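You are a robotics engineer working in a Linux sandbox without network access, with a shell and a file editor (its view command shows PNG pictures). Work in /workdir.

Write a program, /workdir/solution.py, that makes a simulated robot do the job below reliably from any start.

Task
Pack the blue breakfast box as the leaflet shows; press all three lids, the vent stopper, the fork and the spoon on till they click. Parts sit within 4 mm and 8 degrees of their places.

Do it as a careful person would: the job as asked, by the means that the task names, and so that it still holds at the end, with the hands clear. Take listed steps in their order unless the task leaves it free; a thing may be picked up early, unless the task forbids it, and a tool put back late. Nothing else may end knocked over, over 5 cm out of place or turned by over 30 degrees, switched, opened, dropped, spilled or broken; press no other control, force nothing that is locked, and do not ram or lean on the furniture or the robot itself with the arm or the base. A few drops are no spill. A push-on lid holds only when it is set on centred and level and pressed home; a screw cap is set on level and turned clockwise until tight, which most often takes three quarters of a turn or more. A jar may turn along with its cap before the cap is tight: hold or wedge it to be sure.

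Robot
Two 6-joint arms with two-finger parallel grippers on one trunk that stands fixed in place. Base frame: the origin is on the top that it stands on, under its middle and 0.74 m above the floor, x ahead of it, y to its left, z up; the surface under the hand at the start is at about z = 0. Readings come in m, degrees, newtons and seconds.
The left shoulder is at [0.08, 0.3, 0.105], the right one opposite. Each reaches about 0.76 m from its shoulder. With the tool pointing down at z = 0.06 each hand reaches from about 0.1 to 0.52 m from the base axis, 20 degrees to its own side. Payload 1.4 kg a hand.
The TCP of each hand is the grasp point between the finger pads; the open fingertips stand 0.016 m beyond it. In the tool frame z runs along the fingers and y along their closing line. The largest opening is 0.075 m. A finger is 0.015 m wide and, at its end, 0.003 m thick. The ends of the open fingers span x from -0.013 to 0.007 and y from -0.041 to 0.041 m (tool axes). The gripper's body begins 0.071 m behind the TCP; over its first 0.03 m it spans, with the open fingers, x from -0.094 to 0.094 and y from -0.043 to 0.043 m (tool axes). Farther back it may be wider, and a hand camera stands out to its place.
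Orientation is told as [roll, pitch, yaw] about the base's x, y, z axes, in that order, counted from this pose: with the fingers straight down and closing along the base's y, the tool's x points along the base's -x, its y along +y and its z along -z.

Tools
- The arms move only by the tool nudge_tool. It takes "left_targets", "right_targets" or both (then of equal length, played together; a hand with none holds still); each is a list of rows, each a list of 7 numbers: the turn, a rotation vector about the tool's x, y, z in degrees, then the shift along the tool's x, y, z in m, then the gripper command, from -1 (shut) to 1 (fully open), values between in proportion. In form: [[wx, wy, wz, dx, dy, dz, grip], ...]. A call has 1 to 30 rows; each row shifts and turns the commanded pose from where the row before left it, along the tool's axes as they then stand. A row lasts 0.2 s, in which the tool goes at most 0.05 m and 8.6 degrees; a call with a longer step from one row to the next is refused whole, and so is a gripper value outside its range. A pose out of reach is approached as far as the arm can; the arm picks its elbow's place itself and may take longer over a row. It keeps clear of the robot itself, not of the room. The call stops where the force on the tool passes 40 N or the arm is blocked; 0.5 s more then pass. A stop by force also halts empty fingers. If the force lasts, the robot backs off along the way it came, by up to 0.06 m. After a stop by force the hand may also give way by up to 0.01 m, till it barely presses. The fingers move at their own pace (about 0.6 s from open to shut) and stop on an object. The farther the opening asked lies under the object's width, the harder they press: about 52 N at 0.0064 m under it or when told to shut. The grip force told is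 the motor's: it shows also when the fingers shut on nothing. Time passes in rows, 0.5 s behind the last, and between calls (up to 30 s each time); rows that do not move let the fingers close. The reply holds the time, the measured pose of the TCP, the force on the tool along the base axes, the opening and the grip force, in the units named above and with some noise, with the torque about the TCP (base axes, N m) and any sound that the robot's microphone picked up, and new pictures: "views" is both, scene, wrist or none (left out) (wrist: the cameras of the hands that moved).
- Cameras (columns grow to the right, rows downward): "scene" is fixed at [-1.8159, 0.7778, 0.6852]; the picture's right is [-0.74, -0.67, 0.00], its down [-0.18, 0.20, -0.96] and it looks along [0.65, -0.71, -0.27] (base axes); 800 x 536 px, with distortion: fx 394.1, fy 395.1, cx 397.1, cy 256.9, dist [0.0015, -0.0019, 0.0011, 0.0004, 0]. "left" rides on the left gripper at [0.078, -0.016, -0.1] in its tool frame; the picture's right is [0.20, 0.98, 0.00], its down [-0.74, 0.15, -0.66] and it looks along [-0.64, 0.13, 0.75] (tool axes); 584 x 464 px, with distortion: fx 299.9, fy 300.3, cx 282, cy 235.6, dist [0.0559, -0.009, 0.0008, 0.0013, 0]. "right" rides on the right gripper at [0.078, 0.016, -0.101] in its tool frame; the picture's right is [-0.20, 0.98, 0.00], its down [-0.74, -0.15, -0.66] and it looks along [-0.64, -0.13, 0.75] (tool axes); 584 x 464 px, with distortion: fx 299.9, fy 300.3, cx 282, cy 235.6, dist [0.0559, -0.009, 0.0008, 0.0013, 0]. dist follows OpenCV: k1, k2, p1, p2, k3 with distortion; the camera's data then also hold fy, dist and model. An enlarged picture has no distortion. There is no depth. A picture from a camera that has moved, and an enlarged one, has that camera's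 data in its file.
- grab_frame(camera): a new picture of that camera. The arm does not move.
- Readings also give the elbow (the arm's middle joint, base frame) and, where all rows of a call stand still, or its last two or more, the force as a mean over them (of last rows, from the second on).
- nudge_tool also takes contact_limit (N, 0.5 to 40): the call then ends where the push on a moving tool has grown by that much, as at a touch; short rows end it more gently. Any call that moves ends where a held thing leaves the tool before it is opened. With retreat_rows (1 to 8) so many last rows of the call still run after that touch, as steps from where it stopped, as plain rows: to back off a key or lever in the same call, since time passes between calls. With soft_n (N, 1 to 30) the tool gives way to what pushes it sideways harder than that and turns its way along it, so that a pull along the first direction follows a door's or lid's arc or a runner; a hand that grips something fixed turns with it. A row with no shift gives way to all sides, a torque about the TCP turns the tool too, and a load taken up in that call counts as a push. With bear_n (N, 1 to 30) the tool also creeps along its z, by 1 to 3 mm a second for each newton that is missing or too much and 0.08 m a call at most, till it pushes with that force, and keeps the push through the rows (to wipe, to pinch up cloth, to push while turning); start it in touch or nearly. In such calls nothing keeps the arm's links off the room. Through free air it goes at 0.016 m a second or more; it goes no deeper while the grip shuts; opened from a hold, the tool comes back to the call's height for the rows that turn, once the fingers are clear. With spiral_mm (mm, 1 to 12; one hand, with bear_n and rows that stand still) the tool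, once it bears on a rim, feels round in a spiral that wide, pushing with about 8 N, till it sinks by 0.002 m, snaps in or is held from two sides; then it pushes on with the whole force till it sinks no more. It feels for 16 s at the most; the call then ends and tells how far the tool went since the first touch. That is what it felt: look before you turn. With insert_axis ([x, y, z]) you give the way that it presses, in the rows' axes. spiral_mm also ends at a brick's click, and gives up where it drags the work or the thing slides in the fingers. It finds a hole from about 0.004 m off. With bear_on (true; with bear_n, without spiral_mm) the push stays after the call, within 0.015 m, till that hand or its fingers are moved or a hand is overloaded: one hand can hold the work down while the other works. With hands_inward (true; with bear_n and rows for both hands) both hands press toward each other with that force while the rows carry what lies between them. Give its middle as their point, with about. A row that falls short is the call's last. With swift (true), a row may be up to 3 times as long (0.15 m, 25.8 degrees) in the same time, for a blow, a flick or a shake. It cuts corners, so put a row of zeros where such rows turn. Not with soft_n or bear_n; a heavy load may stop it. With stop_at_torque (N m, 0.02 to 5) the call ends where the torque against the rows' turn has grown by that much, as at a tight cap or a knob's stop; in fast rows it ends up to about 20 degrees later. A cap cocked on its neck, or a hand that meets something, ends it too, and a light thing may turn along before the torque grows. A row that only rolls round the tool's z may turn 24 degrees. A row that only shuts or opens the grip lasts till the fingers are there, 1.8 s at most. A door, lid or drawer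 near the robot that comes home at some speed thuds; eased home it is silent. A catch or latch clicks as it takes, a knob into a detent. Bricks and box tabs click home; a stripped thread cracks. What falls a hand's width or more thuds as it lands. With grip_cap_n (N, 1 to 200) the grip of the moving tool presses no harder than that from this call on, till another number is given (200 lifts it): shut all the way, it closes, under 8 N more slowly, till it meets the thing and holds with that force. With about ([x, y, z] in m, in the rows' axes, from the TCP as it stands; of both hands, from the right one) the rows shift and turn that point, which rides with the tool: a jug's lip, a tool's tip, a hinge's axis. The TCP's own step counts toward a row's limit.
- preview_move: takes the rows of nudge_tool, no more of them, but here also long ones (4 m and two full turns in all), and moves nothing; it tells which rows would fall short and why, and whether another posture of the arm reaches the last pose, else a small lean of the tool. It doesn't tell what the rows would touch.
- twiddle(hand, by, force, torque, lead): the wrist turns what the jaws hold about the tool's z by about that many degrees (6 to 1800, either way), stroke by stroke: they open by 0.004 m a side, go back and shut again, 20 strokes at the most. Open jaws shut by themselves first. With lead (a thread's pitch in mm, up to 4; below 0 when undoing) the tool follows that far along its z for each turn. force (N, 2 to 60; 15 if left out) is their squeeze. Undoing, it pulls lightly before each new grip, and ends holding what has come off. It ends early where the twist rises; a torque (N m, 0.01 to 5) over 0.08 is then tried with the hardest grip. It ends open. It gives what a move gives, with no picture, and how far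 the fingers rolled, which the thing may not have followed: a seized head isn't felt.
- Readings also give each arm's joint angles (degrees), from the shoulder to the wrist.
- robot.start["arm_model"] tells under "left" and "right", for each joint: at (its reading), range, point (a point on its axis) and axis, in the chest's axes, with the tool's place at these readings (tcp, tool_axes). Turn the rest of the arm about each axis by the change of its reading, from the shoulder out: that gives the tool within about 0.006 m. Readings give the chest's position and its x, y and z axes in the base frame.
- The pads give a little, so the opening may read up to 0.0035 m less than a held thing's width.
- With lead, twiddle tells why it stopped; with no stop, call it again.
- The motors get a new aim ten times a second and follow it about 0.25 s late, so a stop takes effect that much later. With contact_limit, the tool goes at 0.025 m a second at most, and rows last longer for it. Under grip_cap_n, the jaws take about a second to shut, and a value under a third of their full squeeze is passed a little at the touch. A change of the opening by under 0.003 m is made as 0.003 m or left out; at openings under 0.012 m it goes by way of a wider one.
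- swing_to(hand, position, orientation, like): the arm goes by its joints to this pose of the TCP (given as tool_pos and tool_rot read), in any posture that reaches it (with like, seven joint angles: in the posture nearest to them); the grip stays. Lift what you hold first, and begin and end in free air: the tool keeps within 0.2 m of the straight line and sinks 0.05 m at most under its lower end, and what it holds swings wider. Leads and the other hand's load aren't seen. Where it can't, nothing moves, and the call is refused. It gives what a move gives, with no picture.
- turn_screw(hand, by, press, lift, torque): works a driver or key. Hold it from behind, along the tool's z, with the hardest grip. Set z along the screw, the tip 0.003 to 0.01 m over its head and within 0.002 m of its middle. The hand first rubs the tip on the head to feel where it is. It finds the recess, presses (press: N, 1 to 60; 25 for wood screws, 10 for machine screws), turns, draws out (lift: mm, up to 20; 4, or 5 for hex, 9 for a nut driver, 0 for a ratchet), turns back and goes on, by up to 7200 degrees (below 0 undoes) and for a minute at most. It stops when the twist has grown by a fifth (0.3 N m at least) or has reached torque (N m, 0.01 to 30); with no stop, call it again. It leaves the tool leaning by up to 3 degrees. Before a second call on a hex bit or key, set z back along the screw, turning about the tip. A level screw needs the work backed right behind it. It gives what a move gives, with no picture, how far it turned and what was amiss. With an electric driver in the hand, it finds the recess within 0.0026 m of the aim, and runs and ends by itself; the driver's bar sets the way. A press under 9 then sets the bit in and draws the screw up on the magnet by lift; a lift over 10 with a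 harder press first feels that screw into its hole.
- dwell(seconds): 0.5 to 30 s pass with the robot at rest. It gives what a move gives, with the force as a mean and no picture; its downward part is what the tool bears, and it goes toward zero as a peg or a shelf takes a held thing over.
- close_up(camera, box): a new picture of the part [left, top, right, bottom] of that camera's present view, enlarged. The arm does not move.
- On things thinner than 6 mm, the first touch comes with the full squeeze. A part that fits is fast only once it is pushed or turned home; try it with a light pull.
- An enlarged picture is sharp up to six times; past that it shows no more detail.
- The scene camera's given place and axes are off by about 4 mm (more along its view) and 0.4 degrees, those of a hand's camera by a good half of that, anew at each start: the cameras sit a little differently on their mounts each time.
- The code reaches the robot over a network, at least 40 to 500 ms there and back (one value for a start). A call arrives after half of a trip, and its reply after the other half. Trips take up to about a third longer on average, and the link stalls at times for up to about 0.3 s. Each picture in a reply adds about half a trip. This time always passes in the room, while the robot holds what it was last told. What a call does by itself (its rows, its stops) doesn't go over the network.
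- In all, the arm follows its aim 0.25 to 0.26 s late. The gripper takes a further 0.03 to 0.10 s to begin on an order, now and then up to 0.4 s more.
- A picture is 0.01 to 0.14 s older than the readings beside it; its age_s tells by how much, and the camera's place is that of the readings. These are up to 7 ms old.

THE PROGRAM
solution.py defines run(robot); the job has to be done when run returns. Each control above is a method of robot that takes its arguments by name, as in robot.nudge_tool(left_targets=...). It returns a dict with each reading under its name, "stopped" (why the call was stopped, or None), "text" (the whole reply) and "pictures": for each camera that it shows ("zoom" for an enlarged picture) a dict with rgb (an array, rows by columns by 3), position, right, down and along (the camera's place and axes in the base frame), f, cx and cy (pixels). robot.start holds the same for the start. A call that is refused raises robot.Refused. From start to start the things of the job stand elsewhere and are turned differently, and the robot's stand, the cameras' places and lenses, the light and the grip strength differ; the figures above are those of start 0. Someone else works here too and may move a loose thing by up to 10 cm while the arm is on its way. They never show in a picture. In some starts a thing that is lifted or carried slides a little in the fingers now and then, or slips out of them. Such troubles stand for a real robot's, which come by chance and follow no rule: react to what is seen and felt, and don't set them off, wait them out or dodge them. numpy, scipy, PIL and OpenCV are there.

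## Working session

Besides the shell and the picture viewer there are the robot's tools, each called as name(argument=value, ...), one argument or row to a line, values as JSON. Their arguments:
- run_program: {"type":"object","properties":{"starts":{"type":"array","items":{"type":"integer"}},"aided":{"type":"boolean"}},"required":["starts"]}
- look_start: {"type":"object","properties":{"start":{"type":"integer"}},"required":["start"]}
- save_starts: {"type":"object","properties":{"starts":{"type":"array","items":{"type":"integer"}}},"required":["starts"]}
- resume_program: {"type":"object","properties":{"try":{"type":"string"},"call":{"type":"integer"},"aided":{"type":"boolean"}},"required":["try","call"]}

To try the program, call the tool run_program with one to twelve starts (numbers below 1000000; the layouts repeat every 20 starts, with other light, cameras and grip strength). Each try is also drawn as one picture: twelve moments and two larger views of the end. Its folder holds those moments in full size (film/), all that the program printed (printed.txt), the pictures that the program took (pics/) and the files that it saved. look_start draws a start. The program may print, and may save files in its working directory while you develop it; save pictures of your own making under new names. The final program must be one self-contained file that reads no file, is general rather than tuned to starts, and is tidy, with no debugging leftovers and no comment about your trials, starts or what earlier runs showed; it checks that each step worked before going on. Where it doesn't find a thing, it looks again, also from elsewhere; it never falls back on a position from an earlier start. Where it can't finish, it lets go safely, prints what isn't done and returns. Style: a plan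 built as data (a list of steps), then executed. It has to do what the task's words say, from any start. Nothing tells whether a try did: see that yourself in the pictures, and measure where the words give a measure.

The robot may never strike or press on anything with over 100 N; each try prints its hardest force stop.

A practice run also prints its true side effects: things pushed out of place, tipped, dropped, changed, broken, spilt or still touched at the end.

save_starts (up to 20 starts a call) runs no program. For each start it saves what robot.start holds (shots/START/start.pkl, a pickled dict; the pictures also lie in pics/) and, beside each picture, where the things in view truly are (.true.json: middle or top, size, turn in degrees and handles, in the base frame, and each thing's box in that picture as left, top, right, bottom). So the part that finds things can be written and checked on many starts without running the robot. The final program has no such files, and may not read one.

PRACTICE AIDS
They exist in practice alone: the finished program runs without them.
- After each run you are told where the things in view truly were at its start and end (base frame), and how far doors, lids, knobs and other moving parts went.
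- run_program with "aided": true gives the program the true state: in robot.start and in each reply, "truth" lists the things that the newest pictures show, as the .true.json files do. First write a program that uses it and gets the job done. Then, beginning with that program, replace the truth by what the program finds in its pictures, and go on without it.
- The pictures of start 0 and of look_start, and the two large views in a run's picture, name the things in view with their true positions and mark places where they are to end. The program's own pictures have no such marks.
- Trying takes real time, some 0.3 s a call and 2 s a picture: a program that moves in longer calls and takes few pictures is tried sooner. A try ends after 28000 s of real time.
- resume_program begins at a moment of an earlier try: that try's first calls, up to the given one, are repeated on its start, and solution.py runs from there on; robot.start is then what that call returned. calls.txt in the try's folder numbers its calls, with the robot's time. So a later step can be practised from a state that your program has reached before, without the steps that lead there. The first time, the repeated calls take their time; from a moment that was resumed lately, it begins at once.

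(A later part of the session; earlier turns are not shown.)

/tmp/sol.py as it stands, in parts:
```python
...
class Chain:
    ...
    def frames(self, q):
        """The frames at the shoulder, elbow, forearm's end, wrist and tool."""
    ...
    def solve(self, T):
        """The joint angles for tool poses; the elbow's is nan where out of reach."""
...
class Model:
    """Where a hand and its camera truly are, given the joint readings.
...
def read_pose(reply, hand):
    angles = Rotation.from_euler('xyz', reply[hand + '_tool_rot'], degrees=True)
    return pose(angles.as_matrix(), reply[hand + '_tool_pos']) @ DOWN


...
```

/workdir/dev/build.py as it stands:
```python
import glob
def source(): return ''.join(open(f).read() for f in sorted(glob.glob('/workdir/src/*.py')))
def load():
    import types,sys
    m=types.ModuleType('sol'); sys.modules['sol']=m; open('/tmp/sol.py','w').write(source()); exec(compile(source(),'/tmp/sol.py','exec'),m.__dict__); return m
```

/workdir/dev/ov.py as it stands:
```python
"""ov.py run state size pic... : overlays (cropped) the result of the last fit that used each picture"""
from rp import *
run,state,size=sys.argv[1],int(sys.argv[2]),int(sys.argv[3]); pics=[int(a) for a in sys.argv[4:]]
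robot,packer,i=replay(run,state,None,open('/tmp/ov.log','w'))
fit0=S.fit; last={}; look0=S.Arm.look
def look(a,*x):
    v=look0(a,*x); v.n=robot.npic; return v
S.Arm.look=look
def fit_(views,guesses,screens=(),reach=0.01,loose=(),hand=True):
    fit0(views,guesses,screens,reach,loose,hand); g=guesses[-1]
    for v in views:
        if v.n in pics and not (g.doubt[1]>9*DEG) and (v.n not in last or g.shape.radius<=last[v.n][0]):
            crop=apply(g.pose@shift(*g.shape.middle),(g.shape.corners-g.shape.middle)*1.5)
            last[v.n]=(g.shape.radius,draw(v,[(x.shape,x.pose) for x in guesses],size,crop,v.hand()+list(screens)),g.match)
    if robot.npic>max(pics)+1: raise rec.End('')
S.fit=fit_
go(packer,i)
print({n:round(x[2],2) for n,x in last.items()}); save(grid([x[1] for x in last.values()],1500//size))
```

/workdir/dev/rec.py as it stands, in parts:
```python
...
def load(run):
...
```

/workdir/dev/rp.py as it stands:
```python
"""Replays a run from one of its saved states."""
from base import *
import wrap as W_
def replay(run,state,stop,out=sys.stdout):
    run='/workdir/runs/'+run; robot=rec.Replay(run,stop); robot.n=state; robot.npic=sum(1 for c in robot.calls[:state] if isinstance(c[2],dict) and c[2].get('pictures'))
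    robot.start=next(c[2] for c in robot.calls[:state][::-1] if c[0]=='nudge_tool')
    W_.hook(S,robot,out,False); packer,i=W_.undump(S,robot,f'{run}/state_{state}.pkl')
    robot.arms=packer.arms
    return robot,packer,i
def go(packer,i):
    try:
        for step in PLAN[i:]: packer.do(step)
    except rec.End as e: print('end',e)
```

run_program(
  starts=[1,2,3,4,5,6],
  aided=true,
)

```text
start 1: the program ran to its end; ended at 299 s after 127 calls; force stops 0; side effects: none; picture: runs/016_start1/film.png
truly, at the start (base frame, m): blue breakfast box middle [0.326, 0.015, 0.028], turned -97.0 degrees; long divider middle [0.404, 0.228, 0.033], turned -90.0 degrees; green dip pot middle [0.24, 0.146, 0.021], turned -1.0 degrees; red dip pot middle [0.234, 0.395, 0.028], turned -90.0 degrees; toasted sandwich middle [0.159, 0.455, 0.016], turned -91.0 degrees; toasted sandwich middle [0.519, 0.322, 0.021], turned -109.0 degrees; green pot lid middle [0.314, 0.31, 0.015], turned -90.0 degrees; red pot lid middle [0.144, 0.194, 0.005], turned 165.0 degrees; box lid middle [0.404, -0.225, 0.026], turned -90.0 degrees; orange fork middle [0.234, -0.209, 0.023], turned -90.0 degrees; orange spoon middle [0.294, -0.208, 0.023], turned -90.0 degrees; grey packing board middle [0.344, 0.335, 0.013], turned -90.0 degrees; black packing board middle [0.344, -0.255, 0.009], turned -90.0 degrees; napkin middle [0.326, -0.52, 0.024], its own corners [[0.333, -0.535, 0.001], [0.389, -0.601, 0.005], [0.402, -0.529, 0.031], [0.207, -0.433, 0.003]], 23% lying open; leaflet middle [0.596, 0.04, 0.133], turned -90.0 degrees; black parts board middle [0.384, 0.35, -0.271], turned -90.0 degrees
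truly, at the end (base frame, m): blue breakfast box middle [0.325, 0.015, 0.028], turned -97.0 degrees; long divider middle [0.321, -0.007, 0.027], turned -97.0 degrees; short divider middle [0.317, -0.042, 0.027], turned -97.0 degrees; green dip pot middle [0.24, 0.146, 0.021], turned -1.0 degrees; red dip pot middle [0.286, -0.039, 0.022], turned -170.0 degrees; toasted sandwich middle [0.159, 0.455, 0.016], turned -91.0 degrees; toasted sandwich middle [0.519, 0.322, 0.021], turned -109.0 degrees; green pot lid middle [0.314, 0.31, 0.015], turned -90.0 degrees; red pot lid middle [0.144, 0.194, 0.005], turned 165.0 degrees; box lid middle [0.404, -0.225, 0.026], turned -90.0 degrees; orange fork middle [0.234, -0.209, 0.023], turned -90.0 degrees; orange spoon middle [0.294, -0.208, 0.023], turned -90.0 degrees; grey packing board middle [0.344, 0.335, 0.013], turned -90.0 degrees; napkin middle [0.326, -0.52, 0.024], its own corners [[0.333, -0.535, 0.001], [0.389, -0.601, 0.005], [0.402, -0.529, 0.031], [0.207, -0.433, 0.003]], 23% lying open; black packing board middle [0.344, -0.255, 0.009], turned -90.0 degrees; leaflet middle [0.596, 0.04, 0.133], turned -90.0 degrees
not done: green pot

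start 2: the program ran to its end; ended at 816 s after 447 calls; force stops 0; side effects: none; picture: runs/016_start2/film.png
truly, at the start (base frame, m): blue breakfast box middle [0.327, -0.044, 0.028], turned -98.0 degrees; long divider middle [0.404, 0.128, 0.033], turned -90.0 degrees; short divider middle [0.259, 0.13, 0.033], turned 0.0 degrees; green dip pot middle [0.151, 0.164, 0.018], turned 115.0 degrees; red dip pot middle [0.234, 0.295, 0.028], turned -90.0 degrees; toasted sandwich middle [0.34, 0.293, 0.026], turned 19.0 degrees; toasted sandwich middle [0.181, 0.005, 0.016], turned -160.0 degrees; red pot lid middle [0.332, 0.384, 0.015], turned -77.0 degrees; box lid middle [0.381, -0.314, 0.026], turned -94.0 degrees; orange fork middle [0.212, -0.285, 0.023], turned -94.0 degrees; orange spoon middle [0.272, -0.289, 0.023], turned -94.0 degrees; grey packing board middle [0.344, 0.235, 0.013], turned -90.0 degrees; black packing board middle [0.319, -0.339, 0.009], turned -94.0 degrees; leaflet middle [0.6, -0.051, 0.133], turned -90.0 degrees; napkin middle [0.326, -0.62, 0.024], its own corners [[0.333, -0.635, 0.001], [0.389, -0.701, 0.005], [0.402, -0.629, 0.031], [0.207, -0.533, 0.003]], 23% lying open
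truly, at the end (base frame, m): blue breakfast box middle [0.327, -0.049, 0.028], turned -98.0 degrees; long divider middle [0.324, -0.071, 0.027], turned -98.0 degrees; toasted sandwich middle [0.306, -0.007, 0.02], turned -97.0 degrees; red pot lid middle [0.286, -0.102, 0.037], turned 156.0 degrees; box lid middle [0.327, -0.049, 0.064], turned -98.0 degrees; orange vent stopper middle [0.316, -0.122, 0.063], turned 146.0 degrees; orange fork middle [0.285, -0.042, 0.068], turned -98.0 degrees; orange spoon middle [0.37, -0.055, 0.068], turned -98.0 degrees; napkin middle [0.326, -0.62, 0.024], its own corners [[0.333, -0.635, 0.001], [0.389, -0.701, 0.005], [0.402, -0.629, 0.031], [0.207, -0.533, 0.003]], 23% lying open; black packing board middle [0.318, -0.338, 0.009], turned -94.0 degrees; grey packing board middle [0.344, 0.235, 0.013], turned -90.0 degrees

start 3: the program ran to its end; ended at 234 s after 123 calls; force stops 0; side effects: none; picture: runs/016_start3/film.png
truly, at the start (base frame, m): blue breakfast box middle [0.281, -0.025, 0.028], turned -107.0 degrees; long divider middle [0.354, 0.178, 0.033], turned -90.0 degrees; short divider middle [0.209, 0.18, 0.033], turned 0.0 degrees; green dip pot middle [0.382, 0.473, 0.021], turned 175.0 degrees; red dip pot middle [0.184, 0.345, 0.028], turned -90.0 degrees; toasted sandwich middle [0.405, 0.367, 0.026], turned -7.0 degrees; toasted sandwich middle [0.373, 0.291, 0.026], turned -170.0 degrees; green pot lid middle [0.264, 0.26, 0.015], turned -90.0 degrees; red pot lid middle [0.131, 0.182, 0.012], turned 78.0 degrees; box lid middle [0.342, -0.275, 0.026], turned -88.0 degrees; orange fork middle [0.172, -0.264, 0.023], turned -88.0 degrees; orange spoon middle [0.232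, -0.262, 0.023], turned -88.0 degrees; grey packing board middle [0.294, 0.285, 0.013], turned -90.0 degrees; black packing board middle [0.283, -0.307, 0.009], turned -88.0 degrees; leaflet middle [0.566, -0.034, 0.133], turned -91.0 degrees; napkin middle [0.276, -0.57, 0.024], its own corners [[0.283, -0.585, 0.001], [0.339, -0.651, 0.005], [0.352, -0.579, 0.031], [0.157, -0.483, 0.003]], 23% lying open
truly, at the end (base frame, m): blue breakfast box middle [0.281, -0.024, 0.028], turned -107.0 degrees; long divider middle [0.274, -0.045, 0.027], turned -107.0 degrees; short divider middle [0.264, -0.08, 0.027], turned -106.0 degrees; green dip pot middle [0.382, 0.473, 0.021], turned 175.0 degrees; red dip pot middle [0.235, -0.071, 0.022], turned -77.0 degrees; toasted sandwich middle [0.405, 0.367, 0.026], turned -7.0 degrees; toasted sandwich middle [0.373, 0.291, 0.026], turned -170.0 degrees; green pot lid middle [0.264, 0.26, 0.015], turned -90.0 degrees; red pot lid middle [0.131, 0.182, 0.012], turned 78.0 degrees; box lid middle [0.342, -0.275, 0.026], turned -88.0 degrees; orange fork middle [0.172, -0.264, 0.023], turned -88.0 degrees; orange spoon middle [0.232, -0.262, 0.023], turned -88.0 degrees; napkin middle [0.276, -0.57, 0.024], its own corners [[0.283, -0.585, 0.001], [0.339, -0.651, 0.005], [0.352, -0.579, 0.031], [0.157, -0.483, 0.003]], 23% lying open; grey packing board middle [0.294, 0.285, 0.013], turned -90.0 degrees; black packing board middle [0.283, -0.307, 0.009], turned -88.0 degrees
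not done: green pot

start 4: the program ran to its end; ended at 1027 s after 568 calls; force stops 0; side effects: none; picture: runs/016_start4/film.png
truly, at the start (base frame, m): blue breakfast box middle [0.322, 0.031, 0.028], turned -73.0 degrees; long divider middle [0.404, 0.228, 0.033], turned -90.0 degrees; green dip pot middle [0.233, 0.189, 0.028], turned -86.0 degrees; toasted sandwich middle [0.451, 0.381, 0.026], turned -62.0 degrees; toasted sandwich middle [0.306, 0.483, 0.026], turned -41.0 degrees; green pot lid middle [0.314, 0.31, 0.015], turned -90.0 degrees; box lid middle [0.404, -0.225, 0.026], turned -90.0 degrees; orange vent stopper middle [0.446, -0.073, 0.009], turned -44.0 degrees; grey packing board middle [0.344, 0.335, 0.013], turned -90.0 degrees; black packing board middle [0.344, -0.255, 0.009], turned -90.0 degrees; napkin middle [0.326, -0.52, 0.024], its own corners [[0.333, -0.535, 0.001], [0.389, -0.601, 0.005], [0.402, -0.529, 0.031], [0.207, -0.433, 0.003]], 23% lying open; leaflet middle [0.617, 0.02, 0.133], turned -91.0 degrees
truly, at the end (base frame, m): blue breakfast box middle [0.321, 0.03, 0.028], turned -72.0 degrees; long divider middle [0.327, 0.009, 0.027], turned -72.0 degrees; toasted sandwich middle [0.334, 0.072, 0.02], turned 109.0 degrees; toasted sandwich middle [0.284, 0.056, 0.02], turned -72.0 degrees; green pot lid middle [0.367, -0.017, 0.037], turned 48.0 degrees; box lid middle [0.321, 0.03, 0.064], turned -72.0 degrees; orange vent stopper middle [0.343, -0.041, 0.063], turned -179.0 degrees; orange fork middle [0.279, 0.017, 0.068], turned -73.0 degrees; orange spoon middle [0.361, 0.043, 0.068], turned -73.0 degrees; napkin middle [0.326, -0.52, 0.024], its own corners [[0.333,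 -0.535, 0.001], [0.389, -0.601, 0.005], [0.402, -0.529, 0.031], [0.207, -0.433, 0.003]], 23% lying open; grey packing board middle [0.344, 0.335, 0.013], turned -90.0 degrees; black packing board middle [0.344, -0.255, 0.009], turned -90.0 degrees

start 5: the program ran to its end; ended at 951 s after 467 calls; force stops 0; side effects: none; picture: runs/016_start5/film.png
truly, at the start (base frame, m): blue breakfast box middle [0.341, -0.057, 0.028], turned -98.0 degrees; long divider middle [0.404, 0.128, 0.033], turned -90.0 degrees; short divider middle [0.259, 0.13, 0.033], turned 0.0 degrees; green dip pot middle [0.385, 0.295, 0.028], turned -43.0 degrees; red dip pot middle [0.234, 0.295, 0.028], turned -90.0 degrees; toasted sandwich middle [0.484, 0.338, 0.026], turned 50.0 degrees; toasted sandwich middle [0.334, 0.4, 0.023], turned -78.0 degrees; red pot lid middle [0.134, 0.182, 0.005], turned -126.0 degrees; box lid middle [0.378, -0.319, 0.026], turned -88.0 degrees; orange fork middle [0.207, -0.31, 0.023], turned -88.0 degrees; orange spoon middle [0.267, -0.307, 0.023], turned -88.0 degrees; grey packing board middle [0.344, 0.235, 0.013], turned -90.0 degrees; black packing board middle [0.319, -0.352, 0.009], turned -88.0 degrees; leaflet middle [0.607, -0.068, 0.133], turned -87.0 degrees; napkin middle [0.326, -0.62, 0.024], its own corners [[0.333, -0.635, 0.001], [0.389, -0.701, 0.005], [0.402, -0.629, 0.031], [0.207, -0.533, 0.003]], 23% lying open
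truly, at the end (base frame, m): blue breakfast box middle [0.341, -0.057, 0.028], turned -98.0 degrees; long divider middle [0.337, -0.078, 0.027], turned -98.0 degrees; green dip pot middle [0.362, -0.118, 0.022], turned -40.0 degrees; toasted sandwich middle [0.32, -0.015, 0.02], turned -99.0 degrees; toasted sandwich middle [0.37, -0.023, 0.02], turned 82.0 degrees; box lid middle [0.341, -0.057, 0.064], turned -99.0 degrees; orange vent stopper middle [0.33, -0.13, 0.063], turned 67.0 degrees; orange fork middle [0.298, -0.05, 0.068], turned -99.0 degrees; orange spoon middle [0.383, -0.063, 0.068], turned -98.0 degrees; napkin middle [0.326, -0.62, 0.024], its own corners [[0.333, -0.635, 0.001], [0.389, -0.701, 0.005], [0.402, -0.629, 0.031], [0.207, -0.533, 0.003]], 23% lying open; black packing board middle [0.319, -0.352, 0.009], turned -88.0 degrees; grey packing board middle [0.344, 0.235, 0.013], turned -90.0 degrees

start 6: the program ran to its end; ended at 410 s after 224 calls; force stops 0; side effects: none; picture: runs/016_start6/film.png
truly, at the start (base frame, m): blue breakfast box middle [0.286, 0.203, 0.028], turned -90.0 degrees; long divider middle [0.354, 0.378, 0.033], turned -90.0 degrees; short divider middle [0.209, 0.38, 0.033], turned 0.0 degrees; green dip pot middle [0.101, 0.532, 0.018], turned 6.0 degrees; red dip pot middle [0.184, 0.545, 0.028], turned -90.0 degrees; toasted sandwich middle [0.461, 0.559, 0.023], turned 127.0 degrees; toasted sandwich middle [0.358, 0.567, 0.026], turned -105.0 degrees; green pot lid middle [0.264, 0.46, 0.015], turned -90.0 degrees; red pot lid middle [0.397, 0.431, 0.015], turned -2.0 degrees; box lid middle [0.391, -0.117, 0.026], turned 167.0 degrees; orange fork middle [0.172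, -0.039, 0.023], turned -93.0 degrees; orange spoon middle [0.231, -0.042, 0.023], turned -93.0 degrees; napkin middle [0.276, -0.37, 0.024], its own corners [[0.283, -0.385, 0.001], [0.339, -0.451, 0.005], [0.352, -0.379, 0.031], [0.157, -0.283, 0.003]], 23% lying open; grey packing board middle [0.294, 0.485, 0.013], turned -90.0 degrees; black packing board middle [0.279, -0.091, 0.009], turned -93.0 degrees
truly, at the end (base frame, m): blue breakfast box middle [0.285, 0.204, 0.028], turned -90.0 degrees; long divider middle [0.284, 0.182, 0.027], turned -90.0 degrees; short divider middle [0.284, 0.147, 0.027], turned -90.0 degrees; green dip pot middle [0.315, 0.146, 0.022], turned 25.0 degrees; red dip pot middle [0.253, 0.145, 0.022], turned 116.0 degrees; toasted sandwich middle [0.461, 0.559, 0.023], turned 127.0 degrees; toasted sandwich middle [0.358, 0.567, 0.026], turned -105.0 degrees; green pot lid middle [0.315, 0.146, 0.037], turned -32.0 degrees; red pot lid middle [0.253, 0.145, 0.037], turned -108.0 degrees; box lid middle [0.391, -0.117, 0.026], turned 167.0 degrees; orange fork middle [0.172, -0.039, 0.023], turned -93.0 degrees; orange spoon middle [0.231, -0.042, 0.023], turned -93.0 degrees; leaflet middle [0.558, 0.196, 0.133], turned -90.0 degrees; napkin middle [0.276, -0.37, 0.024], its own corners [[0.283, -0.385, 0.001], [0.339, -0.451, 0.005], [0.352, -0.379, 0.031], [0.157, -0.283, 0.003]], 23% lying open; black packing board middle [0.279, -0.091, 0.009], turned -93.0 degrees; grey packing board middle [0.294, 0.485, 0.013], turned -90.0 degrees
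not done: first sandwich
```

```bash
cd /workdir; for s in 1 3 6; do echo == $s; ./lg 016_start$s | grep -E 'STEP|carry|setback|slid|found|find|pressed|seated|Error' | cut -c1-150; done
```

```text
== 1
#34/16 STEP long divider
#34/16 carry long divider left 1.42 False 10
#63/25 seated [0 0 0.5 -0.5 -0.8 0] est(21.6 -0.8 26.8 0.5) true(22.3 -1.3 27 0 t0)
#63/25 STEP short divider
#63/25 carry short divider left 1.33 False 10
#90/34 seated [0 0 0.4 0.1 0.2 0] est(57.7 -0.1 26.8 0.4) true(57.6 -1 27 0 t0)
#90/34 STEP red pot
#90/34 carry red pot left 2.06 False 10
#121/43 seated [0 0 0 0.3 -0.8 0] est(58.5 -31.2 21.9 0) true(58.4 -32.1 22 0 t0)
#121/43 STEP green pot
#121/43 carry green pot left 12.3 True 45
#123/44 setback the green pot is not where it was
#123/44 find green pot
#127/46 found [246.6 146.4 26.8] 97.9
#127/46 carry green pot left inf False 97.9
== 3
#34/16 STEP long divider
#34/16 carry long divider left 1.86 False 10
#64/25 seated [0 0 0.4 -0.9 -0.1 0] est(21.2 -0.1 26.8 0.4) true(21.8 0.4 27 1 t0)
#64/25 STEP short divider
#64/25 carry short divider left 2.26 False 10
#90/34 seated [0 0 0.2 -0.2 0.3 0] est(57.8 0.2 26.8 0.2) true(58.5 0.1 27 1 t0)
#90/34 STEP red pot
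#90/34 carry red pot left 2.16 False 10
#117/43 seated [0 0 0 0.7 -0.4 0.1] est(58 -29.7 22 0) true(58.4 -30.2 22 0 t0)
#117/43 STEP green pot
#117/43 carry green pot left 3.44 False 20.2
#119/44 setback the green pot is not where it was
#119/44 find green pot
#123/46 found [380.3 477.4 10.1] 79.2
#123/46 carry green pot left inf False 79.2
== 6
#34/16 STEP long divider
#34/16 carry long divider left 1.36 False 0.0122
#65/25 seated [0 0 0.1 -0.7 -1.1 0] est(21.4 -1.1 26.8 0.1) true(22 -1 27 0 t0)
#65/25 STEP short divider
#65/25 carry short divider left 0.781 False 0.00975
#94/34 seated [0 0 0.2 0.4 0 0] est(57.5 -0.4 26.8 0.2) true(57 -1 27 0 t0)
#94/34 STEP red pot
#94/34 carry red pot left 1.9 False 0.000345
#124/43 seated [0 0 -0.1 -0.6 -0.6 0] est(57.2 -30.3 21.9 0) true(58 -31 22 0 t0)
#124/43 STEP green pot
#124/43 carry green pot left 2.17 False 10
#139/47 slid? [0.1 0.2 0 -0.8 0.1 1] m0.84 s314
#154/52 seated [0 0 0 0.6 -0.2 0] est(58 31.1 21.9 0) true(59 31 22 0 t0)
#154/52 STEP red pot lid
#154/52 carry red pot lid left 1.18 False 0.00283
#172/58 slid? [0 0.4 0 0.4 0 -0.6] m0.84 s248
#182/60 pressed True [-0.2 -0.5 0.5 1.6 -1.1 -1]
#188/61 seated [0 0.1 0 0 -0.8 0.9] est(57.8 -31.3 38 0) true(59 -32 37 0 t0)
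#188/61 STEP green pot lid
#188/61 carry green pot lid left 1.38 False 0.00255
#218/69 pressed True [0.1 -0.1 0 0 0.7 0.1]
#224/70 seated [0 0 0.1 0.2 0.4 0.7] est(57.6 30.2 37.8 0) true(58 30 37 0 t0)
#224/70 STEP first sandwich
#224/70 carry first sandwich left inf False 11.3
```

```bash
cd /workdir; for s in 2 4 5; do echo == $s; ./lg 016_start$s | grep -E 'STEP|carry|setback|slid|found|find|pressed|seated|Error' | cut -c1-130; done
```

```text
== 2
#34/16 STEP long divider
#34/16 carry long divider left 2.32 False 10
#64/25 seated [0 0 -0.2 -0.1 0.7 0] est(22 0.7 26.8 -0.2) true(22.3 -0.9 27 0 t0)
#64/25 STEP short divider
#64/25 carry short divider right 2.26 False 10
#93/34 seated [0 0 0 -0.2 0.2 0] est(57.7 0.2 26.8 0.1) true(57.6 0 27 0 t0)
#93/34 STEP red pot
#93/34 carry red pot left 3.41 False 20
#100/36 setback the red pot is not where it was
#100/36 find red pot
#104/38 found [255.2 207.1 10 ] 0.000791
#104/38 carry red pot left 3.41 False 20
#133/47 seated [0 0 0 -0.2 -1.5 -0.1] est(58.6 -31.9 21.8 0) true(58.1 -32.2 22 0 t0)
#133/47 STEP green pot
#133/47 carry green pot right 3.4 False 20
#164/56 seated [0 0 0 0 0.7 0] est(58.3 31.1 21.9 0) true(58.2 31.4 22 0 t0)
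#164/56 STEP red pot lid
#164/56 carry red pot lid left 2.25 False 10
#194/64 pressed True [-0.9 0.7 -0.4 0.4 -1.2 0.4]
#200/65 seated [0 0 0.1 1.3 -1.4 0.8] est(58.4 -32.3 37.9 0) true(59 -32.1 37 0 t0)
#200/65 STEP green pot lid
#200/65 carry green pot lid left 4.14 False 20
#228/73 pressed True [0.2 -0.5 0.1 1.2 0.7 0.7]
#234/74 seated [0 -0.1 0 0 1 0.8] est(57.1 30.8 37.9 0) true(57.3 30.3 37 0 t0)
#234/74 STEP first sandwich
#234/74 carry first sandwich left 1.94 False 0.00346
#248/78 slid? [-0.4 -3 1.6 -0.5 -0.6 8.1] m0.45 s335
#263/83 seated [0 0 0.9 -0.7 0.4 0.1] est(-38.2 -26.6 20.6 0.9) true(-38.5 -27.6 20 1 t0)
#263/83 STEP second sandwich
#263/83 carry second sandwich right 2.17 False 0.00146
#279/87 slid? [-0.3 -0.1 -0.4 -0.3 1.2 0.2] m0.30 s311
#293/92 seated [-0.1 0 -0.1 0 -0.8 0.4] est(-37.5 27.8 20.9 -0.2) true(-38.3 27.9 20 0 t0)
#293/92 STEP box lid
#293/92 carry box lid right 0.626 False 0.0133
#323/101 pressed True [-0.5 -0.4 0.3 1.1 -1.2 -0.8]
#328/102 STEP stopper
#328/102 carry stopper right 2.4 False 10
#335/104 setback the fingers did not get round the stopper
#335/104 carry stopper right 3.98 False 9.95
#342/106 setback the fingers did not get round the stopper
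#342/106 carry stopper right 5.7 False 9.89
#349/108 setback the fingers did not get round the stopper
#349/108 carry stopper right 7.33 False 0.181
#362/112 slid? [0 1.4 0 -0.1 0.1 0.2] m0.82 s74
#377/116 pressed True [-0.1 0.4 -0.3 0.1 -0.8 0.5]
#382/117 seated [0 0 0 -0.2 0.2 0.1] est(74.9 0.5 63.3 0) true(73.8 -0.7 63 0 t0)
#382/117 STEP fork
#382/117 carry fork right 0.92 False 2.57
#407/125 pressed True [0.5 -0.2 0.1 0.2 0.2 -0.2]
#412/126 seated [0 0 0 0.1 -0.2 0.1] est(0.9 -42.1 69.1 -0.3) true(-1.1 -42.6 68 0 t0)
#412/126 STEP spoon
#412/126 carry spoon right 1.62 False 10
#440/134 pressed True [0.1 -0.7 0 0.1 0.1 0]
#445/135 seated [0 -0.1 0 -0.4 0 -0.2] est(0.6 44.1 68 -0.3) true(0 43.4 68 0 t0)
== 4
#34/16 STEP long divider
#34/16 carry long divider left 2.02 False 10
#63/25 seated [0 0 -0.1 -0.6 -0.9 0] est(21.5 -0.9 26.8 -0.1) true(21.8 -0.4 27 0 t0)
#63/25 STEP short divider
#63/25 carry short divider left 1.85 False 10
#86/33 setback the box is not where it was
#86/33 find box
#92/35 found [341.2 30 -4.3] 0.679
#108/41 setback the box is not where it was
#108/41 find box
#114/43 found [339.3 30.6 -3.7] 0.697
#130/49 setback the box is not where it was
#130/49 find box
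#136/51 found [336.3 27.8 -0.2] 0.00998
#152/57 setback the box is not where it was
#152/57 find box
#158/59 found [339 30.9 -4.1] 0.676
#177/66 seated [0 0 0 -0.2 0.4 0] est(57.9 0.2 26.8 0) true(56.6 0.5 27 1 t0)
#177/66 STEP red pot
#177/66 carry red pot left 3.02 False 10
#207/75 seated [0 0 0 -0.2 1.3 0.2] est(57.5 -31.7 22.1 0) true(57.4 -31.1 22 0 t0)
#207/75 STEP green pot
#207/75 carry green pot left 3.52 False 20
#238/84 seated [0 0 0 -0.4 1.9 0.2] est(58.4 28.6 22.1 0) true(58.1 29.3 22 0 t0)
#238/84 STEP red pot lid
#238/84 carry red pot lid left 1.65 False 0.000221
#246/86 setback the fingers did not get round the red pot lid
#246/86 carry red pot lid left 1.65 False 0.0847
#254/88 setback the fingers did not get round the red pot lid
#254/88 carry red pot lid left 2.17 False 0.174
#261/90 setback the fingers did not get round the red pot lid
#261/90 carry red pot lid left 2.65 False 0.313
#268/92 setback the fingers did not get round the red pot lid
#268/92 carry red pot lid left 3.65 False 0.393
#275/94 setback the fingers did not get round the red pot lid
#275/94 carry red pot lid left 3.66 False 0.468
#277/94 setback stopped in row 11 (left hand): the arm was blocked (arm near the robot's body); the commanded pose is now the meas
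#277/94 carry red pot lid left 4.21 False 0.468
#284/96 setback the fingers did not get round the red pot lid
#284/96 carry red pot lid right 4.01 True 9.42
#300/98 carry red pot lid right 1.09 False 0
#328/106 pressed True [0 -0.2 0.2 1.1 -0.1 0.9]
#333/107 seated [0 0 -0.1 -1.2 0.1 1] est(57.6 -31.6 38.1 0) true(58.4 -31.4 37 0 t0)
#333/107 STEP green pot lid
#333/107 carry green pot lid left 2.67 False 0.00186
#353/113 slid? [-0.1 0.5 0 0.2 -0.1 -0.4] m0.83 s307
#362/115 pressed True [0.1 0.3 -0.1 1.2 -0.3 0.1]
#367/116 seated [0 0.1 0.1 0.1 0.9 1.2] est(58.3 29.7 38.3 0) true(58.4 30.2 37 0 t0)
#367/116 STEP first sandwich
#367/116 carry first sandwich left 1.61 False 0.948
#381/120 slid? [-0.1 -1.4 0.8 1.2 1.3 0.9] m0.61 s393
#395/125 seated [0 0 0.6 1.6 0.3 0.6] est(-35.9 -26.7 21.1 0.6) true(-36.2 -27.2 20 1 t0)
#395/125 STEP second sandwich
#395/125 carry second sandwich left 2.76 False 0.00391
#410/129 slid? [0 -0.5 0.4 0.1 1.3 0.7] m0.55 s384
#424/134 seated [0 0 1.2 -1 1.4 0.2] est(-36.5 25.6 20.7 1.3) true(-36.9 25.7 20 1 t0)
#424/134 STEP box lid
#424/134 carry box lid right 1.42 False 10
#457/143 pressed True [0.8 0.1 0 1 -0.7 0.7]
#462/144 STEP stopper
#462/144 carry stopper right 1.72 False 0.000469
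#478/148 slid? [0 0.6 0 0.4 0 0.6] m0.71 s94
#482/150 slid? [0 1.2 0 -0.1 0 -0.1] m0.73 s92
#493/152 pressed True [-0.9 -0.1 -0.4 0.9 0.2 0.4]
#498/153 seated [0 0 0 -0.1 -0.3 0] est(74.6 0.8 62 0) true(74.6 -0.1 63 0 t0)
#498/153 STEP fork
#498/153 carry fork right 1.62 False 10
#527/161 pressed True [-0.1 0.3 0.5 0.5 -0.2 0.4]
#532/162 seated [0 0 -0.3 -0.1 -0.2 0.2] est(0.7 -42.3 66.6 -0.5) true(-0.6 -44 68 -1 t0)
#532/162 STEP spoon
#532/162 carry spoon right 3.39 False 20
#545/166 slid? [0.1 0.2 -0.1 0.4 0.3 -1] m0.81 s357
#561/170 pressed True [0.1 0 -0.2 -0.5 0.1 0.1]
#566/171 seated [0.1 -0.1 -0.4 -0.6 -0.3 0.2] est(0.2 43.6 67.8 -0.5) true(0 42.1 68 -1 t0)
== 5
#34/16 STEP long divider
#34/16 carry long divider left 2.83 False 20
#52/22 slid? [0.1 -0.1 0.1 0.1 0 -0.1] m0.84 s519
#62/25 seated [0 0 0 -0.8 0.4 0] est(21.3 0.4 26.8 0) true(22.1 1.1 27 0 t0)
#62/25 STEP short divider
#62/25 carry short divider left 4.68 False 30
#75/29 slid? [0.4 -0.4 0 0.4 0.1 -0.5] m0.85 s383
#89/34 seated [0 0 0.6 0.5 1 0] est(58.5 -0.5 26.8 0.7) true(58.7 -0.8 27 0 t0)
#89/34 STEP red pot
#89/34 carry red pot left 3.41 False 20
#119/43 seated [0 0 0 -0.8 0.2 0] est(57.2 -30.5 21.9 0) true(57.9 -31.2 22 0 t0)
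#119/43 STEP green pot
#119/43 carry green pot left 3.68 True 0.00137
#135/45 carry green pot right 2.18 False 10
#166/54 seated [0 0 0 0.3 -0.4 0] est(58.3 30.9 21.9 0) true(59.3 30.6 22 0 t0)
#166/54 STEP red pot lid
#166/54 carry red pot lid right 3.17 False 10
#194/62 pressed True [-0.1 0.7 0 1.7 0.9 0.2]
#199/63 seated [0.1 0 0 0.2 0.9 1] est(57.1 -30.8 38.2 0) true(56.9 -31.4 37 0 t0)
#199/63 STEP green pot lid
#199/63 carry green pot lid left 3.79 True 0.00277
#215/65 carry green pot lid right 1.4 False 0
#248/73 pressed True [0 -0.4 0.7 1.5 0.9 0.4]
#253/74 seated [0 0.1 0.1 0.2 -0.5 1] est(57.7 30.1 38.1 0) true(57 30.3 37 0 t0)
#253/74 STEP first sandwich
#253/74 carry first sandwich left 2.58 False 10
#269/78 slid? [0.1 -0.3 -0.2 -0.5 -2.2 0.5] m0.55 s342
#284/83 seated [0 0 0.2 2.2 2.2 0.3] est(-35.3 -24.8 20.8 0.2) true(-35.4 -25.9 20 1 t0)
#300/86 seated [0 0 -0.2 -0.1 0.4 0.6] est(-37.6 -26.6 21.1 -0.2) true(-38.2 -27.3 20 0 t0)
#300/86 STEP second sandwich
#300/86 carry second sandwich left 3.12 False 1.98
#316/90 slid? [-0.7 0.1 0.2 -0.4 2.8 1.2] m0.54 s322
#330/95 seated [-0.2 0.1 0.1 0.2 2.3 0.3] est(-37.7 24.7 20.8 0.2) true(-38.1 23.3 20 1 t0)
#330/95 STEP box lid
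#330/95 carry box lid right 0.906 False 0.00854
#364/104 pressed True [-0.1 0 -0.2 0.4 0.4 -0.6]
#369/105 STEP stopper
#369/105 carry stopper right 1.28 False 0.00117
#397/113 pressed True [-0.5 0.3 -0.1 1.6 0 0.3]
#402/114 seated [0 0 0 -0.3 -0.1 0.1] est(74.3 -0.6 63.5 0) true(74.8 0.7 63 0 t0)
#402/114 STEP fork
#402/114 carry fork right 1.27 False 0.00069
#428/122 pressed True [0.1 0 -0.1 0.5 -0.1 -0.1]
#433/123 seated [0 0 0 0.3 -0.1 0.1] est(0.8 -43.6 68.6 0.2) true(-0.2 -43.6 68 0 t0)
#433/123 STEP spoon
#433/123 carry spoon right 1.68 False 10
#446/127 slid? [0 0.4 0.3 0.7 0.2 -0.3] m0.79 s379
#450/129 slid? [0 0.4 0 -0.3 -0.1 0.2] m0.80 s377
#460/131 pressed True [0 0.8 -0.5 -1.5 0.9 1]
#465/132 seated [0.1 -0.1 0.5 -0.3 0.2 -0.2] est(-0.1 42.7 68.1 0.6) true(0.1 42.4 68 0 t0)
```

```bash
cd /workdir; ./lg 016_start4 63 110 170; ./lg 016_start4 238 300 230 | grep -v sight
```

```text
#63/25 sight box [-0.1 0 0.1 -0.4 1.2 0.2] m1.00 s394
#63/25 sight long divider [0 0 -0.1 -0.2 0.8 0] m1.00 s107
#63/25 seated [0 0 -0.1 -0.6 -0.9 0] est(21.5 -0.9 26.8 -0.1) true(21.8 -0.4 27 0 t0)
#63/25 STEP short divider
#63/25 carry short divider left 1.85 False 10
 .64 l n16 [249 234.3 115.5] F [3 -2 2] w75 g0 
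#65/26 sight short divider [0 0 0.1 0.5 0.5 0] m0.84 s218
 .66 l n5 [248.7 236.2 79 ] F [1 -0 1] w15.7 g0 
#67/27 sight short divider [0 0 -0.2 0.2 -0.5 0.1] m0.89 s182
 .68 l n2 cont=15 [249 235.4 73.5] F [0 -0 1] w15.7 g0 
 .69 l n4 cont=15 [248.7 235.5 55.4] F [-0 -1 1] w15.7 g0 
#69/27 down 0.189 [0 0 -0.2 0 0.3 -0.2]
 .70 l n1 grip=200 [248.4 235.1 55.3] F [1 -0 1] w2 g56 
 .71 l n1 grip=200 [248.4 235.1 55.3] F [1 -0 1] w2 g56 
 .72 l n6 [249.4 234.3 113.7] F [-1 0 -1] w2 g56 
 .73 l n22 [340.8 -0.3 117.8] F [-6 6 -2] w2 g56 
 .74 r n11 [196.7 -187.4 244.6] F [-0 -1 2] w75 g0 
#75/28 sight box [-0.1 0.1 -0.2 -0.6 -1.2 0.2] m1.00 s277
#76/29 watcher box [0.4 0.2 -0.3 -1 -2.3 -1.1] m0.90 s150
#76/29 held short divider [0.1 -0.1 0.2 0.5 0 0] m0.96 s293
#76/29 sight box [0 0.1 0 0 -0.1 0] m0.97 s428
#76/29 at est(55.5 1.5 94.4 0.3) true(56.2 2.7 94 1 t0)
 .77 l n3 cont=15 [339.6 -1.9 104.1] F [6 -6 2] w2 g56 
 .78 l n2 cont=15 [340.2 -3 110 ] F [-5 6 -2] w2 g56 
#79/30 sight box [-0.1 0.1 -0.1 -0.4 -0.4 -0.1] m1.00 s276
#80/31 watcher box [0.4 0.2 -0.3 -1.3 -2.5 -1.5] m0.88 s154
#80/31 held short divider [0 0 0.1 0 0 -0.1] m0.95 s289
#80/31 sight box [0 0 0 0 0 -0.1] m0.96 s430
#80/31 at est(58.1 0.4 87.1 -0.2) true(59.1 1.8 87 0 t0)
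 .81 l n1 cont=15 [339.3 -2.3 106.9] F [3 -2 2] w2 g56 
 .82 l n1 cont=15 [339 -2.7 102.5] F [4 -4 2] w2 g56 
 .83 l n11 cont=15 [339.3 -2.6 50.8] F [4 -5 6] w2 g56 
#84/32 sight box [0 0 0 0.7 0 1.2] m0.54 s334
#85/33 watcher box [0 0 0 0.2 -1.7 -1.4] m0.53 s35
#85/33 held short divider [0 0 0 0 0 0] m0.85 s29
#85/33 sight box [0 0 0 0.7 0 1.2] m0.54 s334
#85/33 at est(57.9 0.6 27.9 0.1) true(57.9 1.1 27 1 t0)
 .86 l n7 [339.5 -2.8 130.2] F [-3 5 -3] w2 g56 
#86/33 setback the box is not where it was
#86/33 find box
 .88 l n40 [168.8 531.3 219.4] F [-0 -0 -0] w2 g56 
 .89 r n7 [193.6 -168.7 293.5] F [0 3 -2] w75 g0 
 .91 r n4 [266.7 -226 267 ] F [0 4 -2] w75 g0 
#92/35 found [341.2 30 -4.3] 0.679
 .93 r n16 [168.9 -530.7 216.9] F [0 2 -2] w75 g0 
 .95 l n39 [346.3 2.1 111.9] F [-4 4 -2] w2 g56 
 .96 r n10 [209.4 -194.6 200.7] F [-1 2 -2] w75 g0 
#97/36 sight box [-0.3 -0.2 -0.5 -3.7 -6.3 3.5] m1.00 s279
#98/37 watcher box [0.3 0.1 -0.2 -1.9 -2.8 -2] m1.00 s72
#98/37 held short divider [0 0.2 0 -0.4 0.1 0.7] m0.92 s290
#98/37 sight box [-0.1 -0.1 0 -0.3 0.7 1.1] m1.00 s347
#98/37 at est(54.3 6.5 87 0.6) true(54.2 6.4 87 1 t1)
 .99 l n2 cont=15 [340.3 -2.2 104.9] F [4 -4 1] w2 g56 
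 .100 l n2 cont=15 [340.9 -2.9 111.2] F [-2 2 -1] w2 g56 
#101/38 sight box [0 0 -0.2 -1.7 0.5 -0.4] m1.00 s272
#102/39 watcher box [0.3 0.1 -0.2 -2.6 -1.3 -1.9] m1.00 s68
#102/39 held short divider [0 -0.2 0 0.1 0 -0.1] m0.96 s291
#102/39 sight box [0 0 0 0 -0.1 -0.1] m1.00 s344
#102/39 at est(58.8 1.3 87.3 0.1) true(58.8 0.8 87 1 t0)
 .103 l n1 cont=15 [338.4 -2.2 107.3] F [0 -1 2] w2 g56 
 .104 l n1 cont=15 [338.5 -1.6 103.4] F [2 -3 2] w2 g56 
 .105 l n11 cont=15 [338.8 -2.5 51.2] F [2 -1 1] w2 g56 
#106/40 sight box [0.1 0 0.1 0.4 0 0.7] m0.57 s335
#107/41 watcher box [0 0 0 0 0 0] m0.00 s0
#107/41 held short divider [0 0 0 0 0 0] m0.99 s16
#107/41 sight box [0.1 0 0 0 0 0.2] m0.43 s334
#107/41 at est(57.9 0 26.6 -0.1) true(57.3 -0.8 28 0 t0)
 .108 l n7 [340.5 -3.3 133.5] F [-4 3 -2] w2 g56 
#108/41 setback the box is not where it was
#108/41 find box
 .110 l n40 [165.5 532.4 218.2] F [2 2 2] w2 g56 
#238/84 seated [0 0 0 -0.4 1.9 0.2] est(58.4 28.6 22.1 0) true(58.1 29.3 22 0 t0)
#238/84 STEP red pot lid
#238/84 carry red pot lid left 1.65 False 0.000221
 .240 l n33 [39.8 163.6 80.4] F [1 -3 2] w75 g0 
 .242 l n6 [40.7 162.4 74.1] F [0 3 -2] w60 g0 {'left hand out of reach, approached as far as the arm can': "row 2 (row 2: the arm would meet the robot's body; short by 0.008 m and 0 degrees)"}
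 .244 l n9 cont=15 [41 162.4 74.1] F [-1 1 0] w60 g0 {'left hand out of reach, approached as far as the arm can': "row 1 (row 1: the arm would meet the robot's body; short by 0.005 m and 0 degrees)"}
 .245 l n2 [41.4 161.8 117.6] F [-1 -1 1] w60 g0 
#245/86 down 98.5 [-0.3 0 -0.1 -0.4 0.5 -98.5]
 .246 l n3 [40.8 161.3 140.5] F [1 1 -2] w60 g0 {'left hand out of reach, approached as far as the arm can': 'row 3 (row 3: joint 4 at its end (1 is at the shoulder); short by 0.007 m and 0 degrees)'}
#246/86 setback the fingers did not get round the red pot lid
#246/86 carry red pot lid left 1.65 False 0.0847
 .248 l n35 [31.9 163.1 80.4] F [0 -1 0] w75 g0 
 .250 l n6 [33.4 162.2 73 ] F [0 -0 0] w63.1 g0 {'left hand out of reach, approached as far as the arm can': "row 2 (row 2: the arm would meet the robot's body; short by 0.007 m and 0 degrees)"}
 .252 l n9 cont=15 [33.3 162.3 67.8] F [0 1 1] w57.1 g0 {'left hand out of reach, approached as far as the arm can': "row 2 (row 2: the arm would meet the robot's body; short by 0.003 m and 0 degrees)"}
 .253 l n2 [34.4 162.6 104.4] F [-1 1 -2] w57.1 g0 
#253/88 down 85.8 [0.3 0.1 0 -0.6 -0.1 -85.8]
 .254 l n3 [35.3 161.7 131.9] F [-0 1 -1] w57.1 g0 {'left hand out of reach, approached as far as the arm can': 'row 3 (row 3: joint 4 at its end (1 is at the shoulder); short by 0.009 m and 0 degrees)'}
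#254/88 setback the fingers did not get round the red pot lid
#254/88 carry red pot lid left 2.17 False 0.174
 .255 l n11 [33.3 162.4 81.9] F [0 -0 0] w75 g0 
 .257 l n6 [33 164.2 74.8] F [0 -0 -1] w63 g0 {'left hand out of reach, approached as far as the arm can': "row 2 (row 2: the arm would meet the robot's body; short by 0.008 m and 0 degrees)"}
 .259 l n9 cont=15 [33.1 164.1 73.9] F [-0 0 1] w57 g0 {'left hand out of reach, approached as far as the arm can': "row 1 (row 1: the arm would meet the robot's body; short by 0.005 m and 0 degrees)"}
 .260 l n2 [33.9 163 114.7] F [0 0 -1] w57 g0 
#260/90 down 92.5 [-0.1 0 0.1 -0.7 0.1 -92.5]
 .261 l n4 [34.2 163.5 151.3] F [0 0 -2] w57 g0 {'left hand out of reach, approached as far as the arm can': 'row 4 (row 4: joint 4 at its end (1 is at the shoulder); short by 0.009 m and 0 degrees)'}
#261/90 setback the fingers did not get round the red pot lid
#261/90 carry red pot lid left 2.65 False 0.313
 .262 l n19 [41 164.8 81.7] F [-1 -1 0] w75 g0 
 .264 l n6 [40.2 163.8 73.5] F [-0 0 2] w64.9 g0 {'left hand out of reach, approached as far as the arm can': "row 2 (row 2: the arm would meet the robot's body; short by 0.007 m and 0 degrees)"}
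 .266 l n9 cont=15 [40.5 163.8 73.6] F [0 0 0] w60 g0 {'left hand out of reach, approached as far as the arm can': "row 1 (row 1: the arm would meet the robot's body; short by 0.004 m and 0 degrees)"}
 .267 l n2 [42.6 164.1 115.9] F [-0 -0 -1] w60 g0 
#267/92 down 94.9 [0 -0.1 0 3.1 0 -94.9]
 .268 l n4 [42.3 163.3 149 ] F [-1 1 -1] w60 g0 {'left hand out of reach, approached as far as the arm can': 'row 4 (row 4: joint 4 at its end (1 is at the shoulder); short by 0.006 m and 0 degrees)'}
#268/92 setback the fingers did not get round the red pot lid
#268/92 carry red pot lid left 3.65 False 0.393
 .269 l n8 [41.6 163.1 80.1] F [1 -2 -0] w75 g0 
 .271 l n6 [41.7 162.5 73.9] F [-0 -1 0] w63 g0 {'left hand out of reach, approached as far as the arm can': "row 2 (row 2: the arm would meet the robot's body; short by 0.007 m and 0 degrees)"}
 .273 l n9 cont=15 [41.5 162.5 73.8] F [-0 -0 0] w57 g0 {'left hand out of reach, approached as far as the arm can': "row 1 (row 1: the arm would meet the robot's body; short by 0.004 m and 0 degrees)"}
 .274 l n2 [40.9 160.9 116.9] F [-0 2 -1] w57 g0 
#274/94 down 98.1 [-0.1 -0.1 0.2 -0.2 2 -98.1]
 .275 l n3 [41 160 133.5] F [-0 1 -1] w57 g0 {'left hand out of reach, approached as far as the arm can': 'row 3 (row 3: joint 4 at its end (1 is at the shoulder); short by 0.009 m and 0 degrees)'}
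#275/94 setback the fingers did not get round the red pot lid
#275/94 carry red pot lid left 3.66 False 0.468
 .276 l n38 [58.4 195.1 121.2] F [0 -0 -1] w75 g0 row 11 (left hand): the arm was blocked (arm near the robot's body); t 
 .277 l n2 [58.3 193.6 135.5] F [0 1 -2] w75 g0 {'left hand out of reach, approached as far as the arm can': 'row 2 (row 2: joint 4 at its end (1 is at the shoulder); short by 0.007 m and 0 degrees)'}
#277/94 setback stopped in row 11 (left hand): the arm was blocked (arm near the robot's body); the commanded pose is now the measured one
#277/94 carry red pot lid left 4.21 False 0.468
 .278 l n18 [33.8 164.1 80.2] F [-1 -2 2] w75 g0 
 .280 l n6 [33.2 163 75.3] F [0 -1 -1] w63.1 g0 {'left hand out of reach, approached as far as the arm can': "row 2 (row 2: the arm would meet the robot's body; short by 0.007 m and 0 degrees)"}
 .282 l n9 cont=15 [33 162.9 74.3] F [-0 1 -0] w54.1 g0 {'left hand out of reach, approached as far as the arm can': "row 1 (row 1: the arm would meet the robot's body; short by 0.004 m and 0 degrees)"}
 .283 l n2 [34.6 162.1 112.5] F [-1 2 -2] w54.1 g0 
#283/96 down 90.2 [0 -0.2 -0.4 -2.3 -0.1 -90.2]
 .284 l n5 [34.6 160.9 153.1] F [0 0 -1] w54.1 g0 {'left hand out of reach, approached as far as the arm can': 'row 5 (row 5: joint 4 at its end (1 is at the shoulder); short by 0.011 m and 0 degrees)'}
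#284/96 setback the fingers did not get round the red pot lid
#284/96 carry red pot lid right 4.01 True 9.42
 .285 l n30 [164.8 531.3 218.1] F [-0 -2 -1] w54.1 g0 
 .286 r n30 [24.6 142.3 88.6] F [0 4 2] w75 g0 
 .288 r n6 [23 145.1 45.4] F [-0 2 1] w61.1 g0 {'right hand out of reach, approached as far as the arm can': "row 6 (row 6: the arm would meet the robot's body; short by 0.003 m and 0 degrees)"}
 .290 r n2 cont=15 [22.2 144.3 37 ] F [-0 0 0] w61.1 g0 
 .291 r n3 cont=15 [21.9 145.6 27 ] F [-0 -6 1] w61.1 g0 
#291/98 down 0.831 [0.2 -0.2 0.1 1 0.2 -0.7]
 .292 r n1 grip=200 [22.2 145.6 26.8] F [0 2 2] w46.9 g56 
 .293 r n1 grip=200 [22.2 145.6 26.8] F [2 2 2] w46.9 g56 
 .294 r n6 [23.1 145.4 83.7] F [0 -1 -2] w46.9 g56 
 .296 r n60 [182.2 35.1 69.5] F [0 -1 0] w46.9 g56 
 .297 r n9 cont=15 [182.1 33.9 27.5] F [0 -3 -0] w46.9 g56 
 .298 r n1 cont=15 [182.2 34.6 23.6] F [-0 0 2] w46.9 g56 
 .299 r n1 [181.7 33.3 22.5] F [-1 -4 -1] w60.9 g0 
 .300 r n6 [183.1 32.7 81.9] F [-1 -3 -2] w60.9 g0 
#300/98 carry red pot lid right 1.09 False 0
```

```bash
cd /workdir; ./py - <<'EOF'
from base import *
for run in sorted(glob.glob('/workdir/runs/01[4-6]*')):
    try: st,calls=rec.load(run)
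    except Exception as e: continue
    if 'arm_model' not in st: continue
    M={h:Model(st,h) for h in HANDS}
    for n,(name,k,r) in enumerate(calls,1):
        if not isinstance(r,dict): continue
        for key,v in r.items():
            if ('out of reach' in key and 'body' in str(v)) or (key=='stopped' and v and 'body' in v):
                h='left' if 'left_targets' in k else 'right'; ch=M[h].chain; q=ch.solve(read_pose(r,h)); F=ch.frames(q)
                print(run[-10:],n,h[0],np.degrees(q).round(),'el',(F[1][:3,3]*1000).round(),'end',(F[2][:3,3]*1000).round(),'wr',(F[3][:3,3]*1000).round(),'tcp',(F[4][:3,3]*1000).round(),'x',F[4][:3,0].round(1))
EOF
./py ov.py 016_start4 63 700 32 33
```

```text
end 
{32: np.float64(0.85), 33: np.float64(0.53)}Traceback (most recent call last):
  File "<stdin>", line 6, in <module>
  File "/tmp/sol.py", line 194, in __init__
    self.told_mount = inverse(read_pose(start, hand)) @ camera_pose(start['pictures'][hand])
                                                                    ~~~~~~~~~~~~~~~~~^^^^^^
KeyError: 'left'
```

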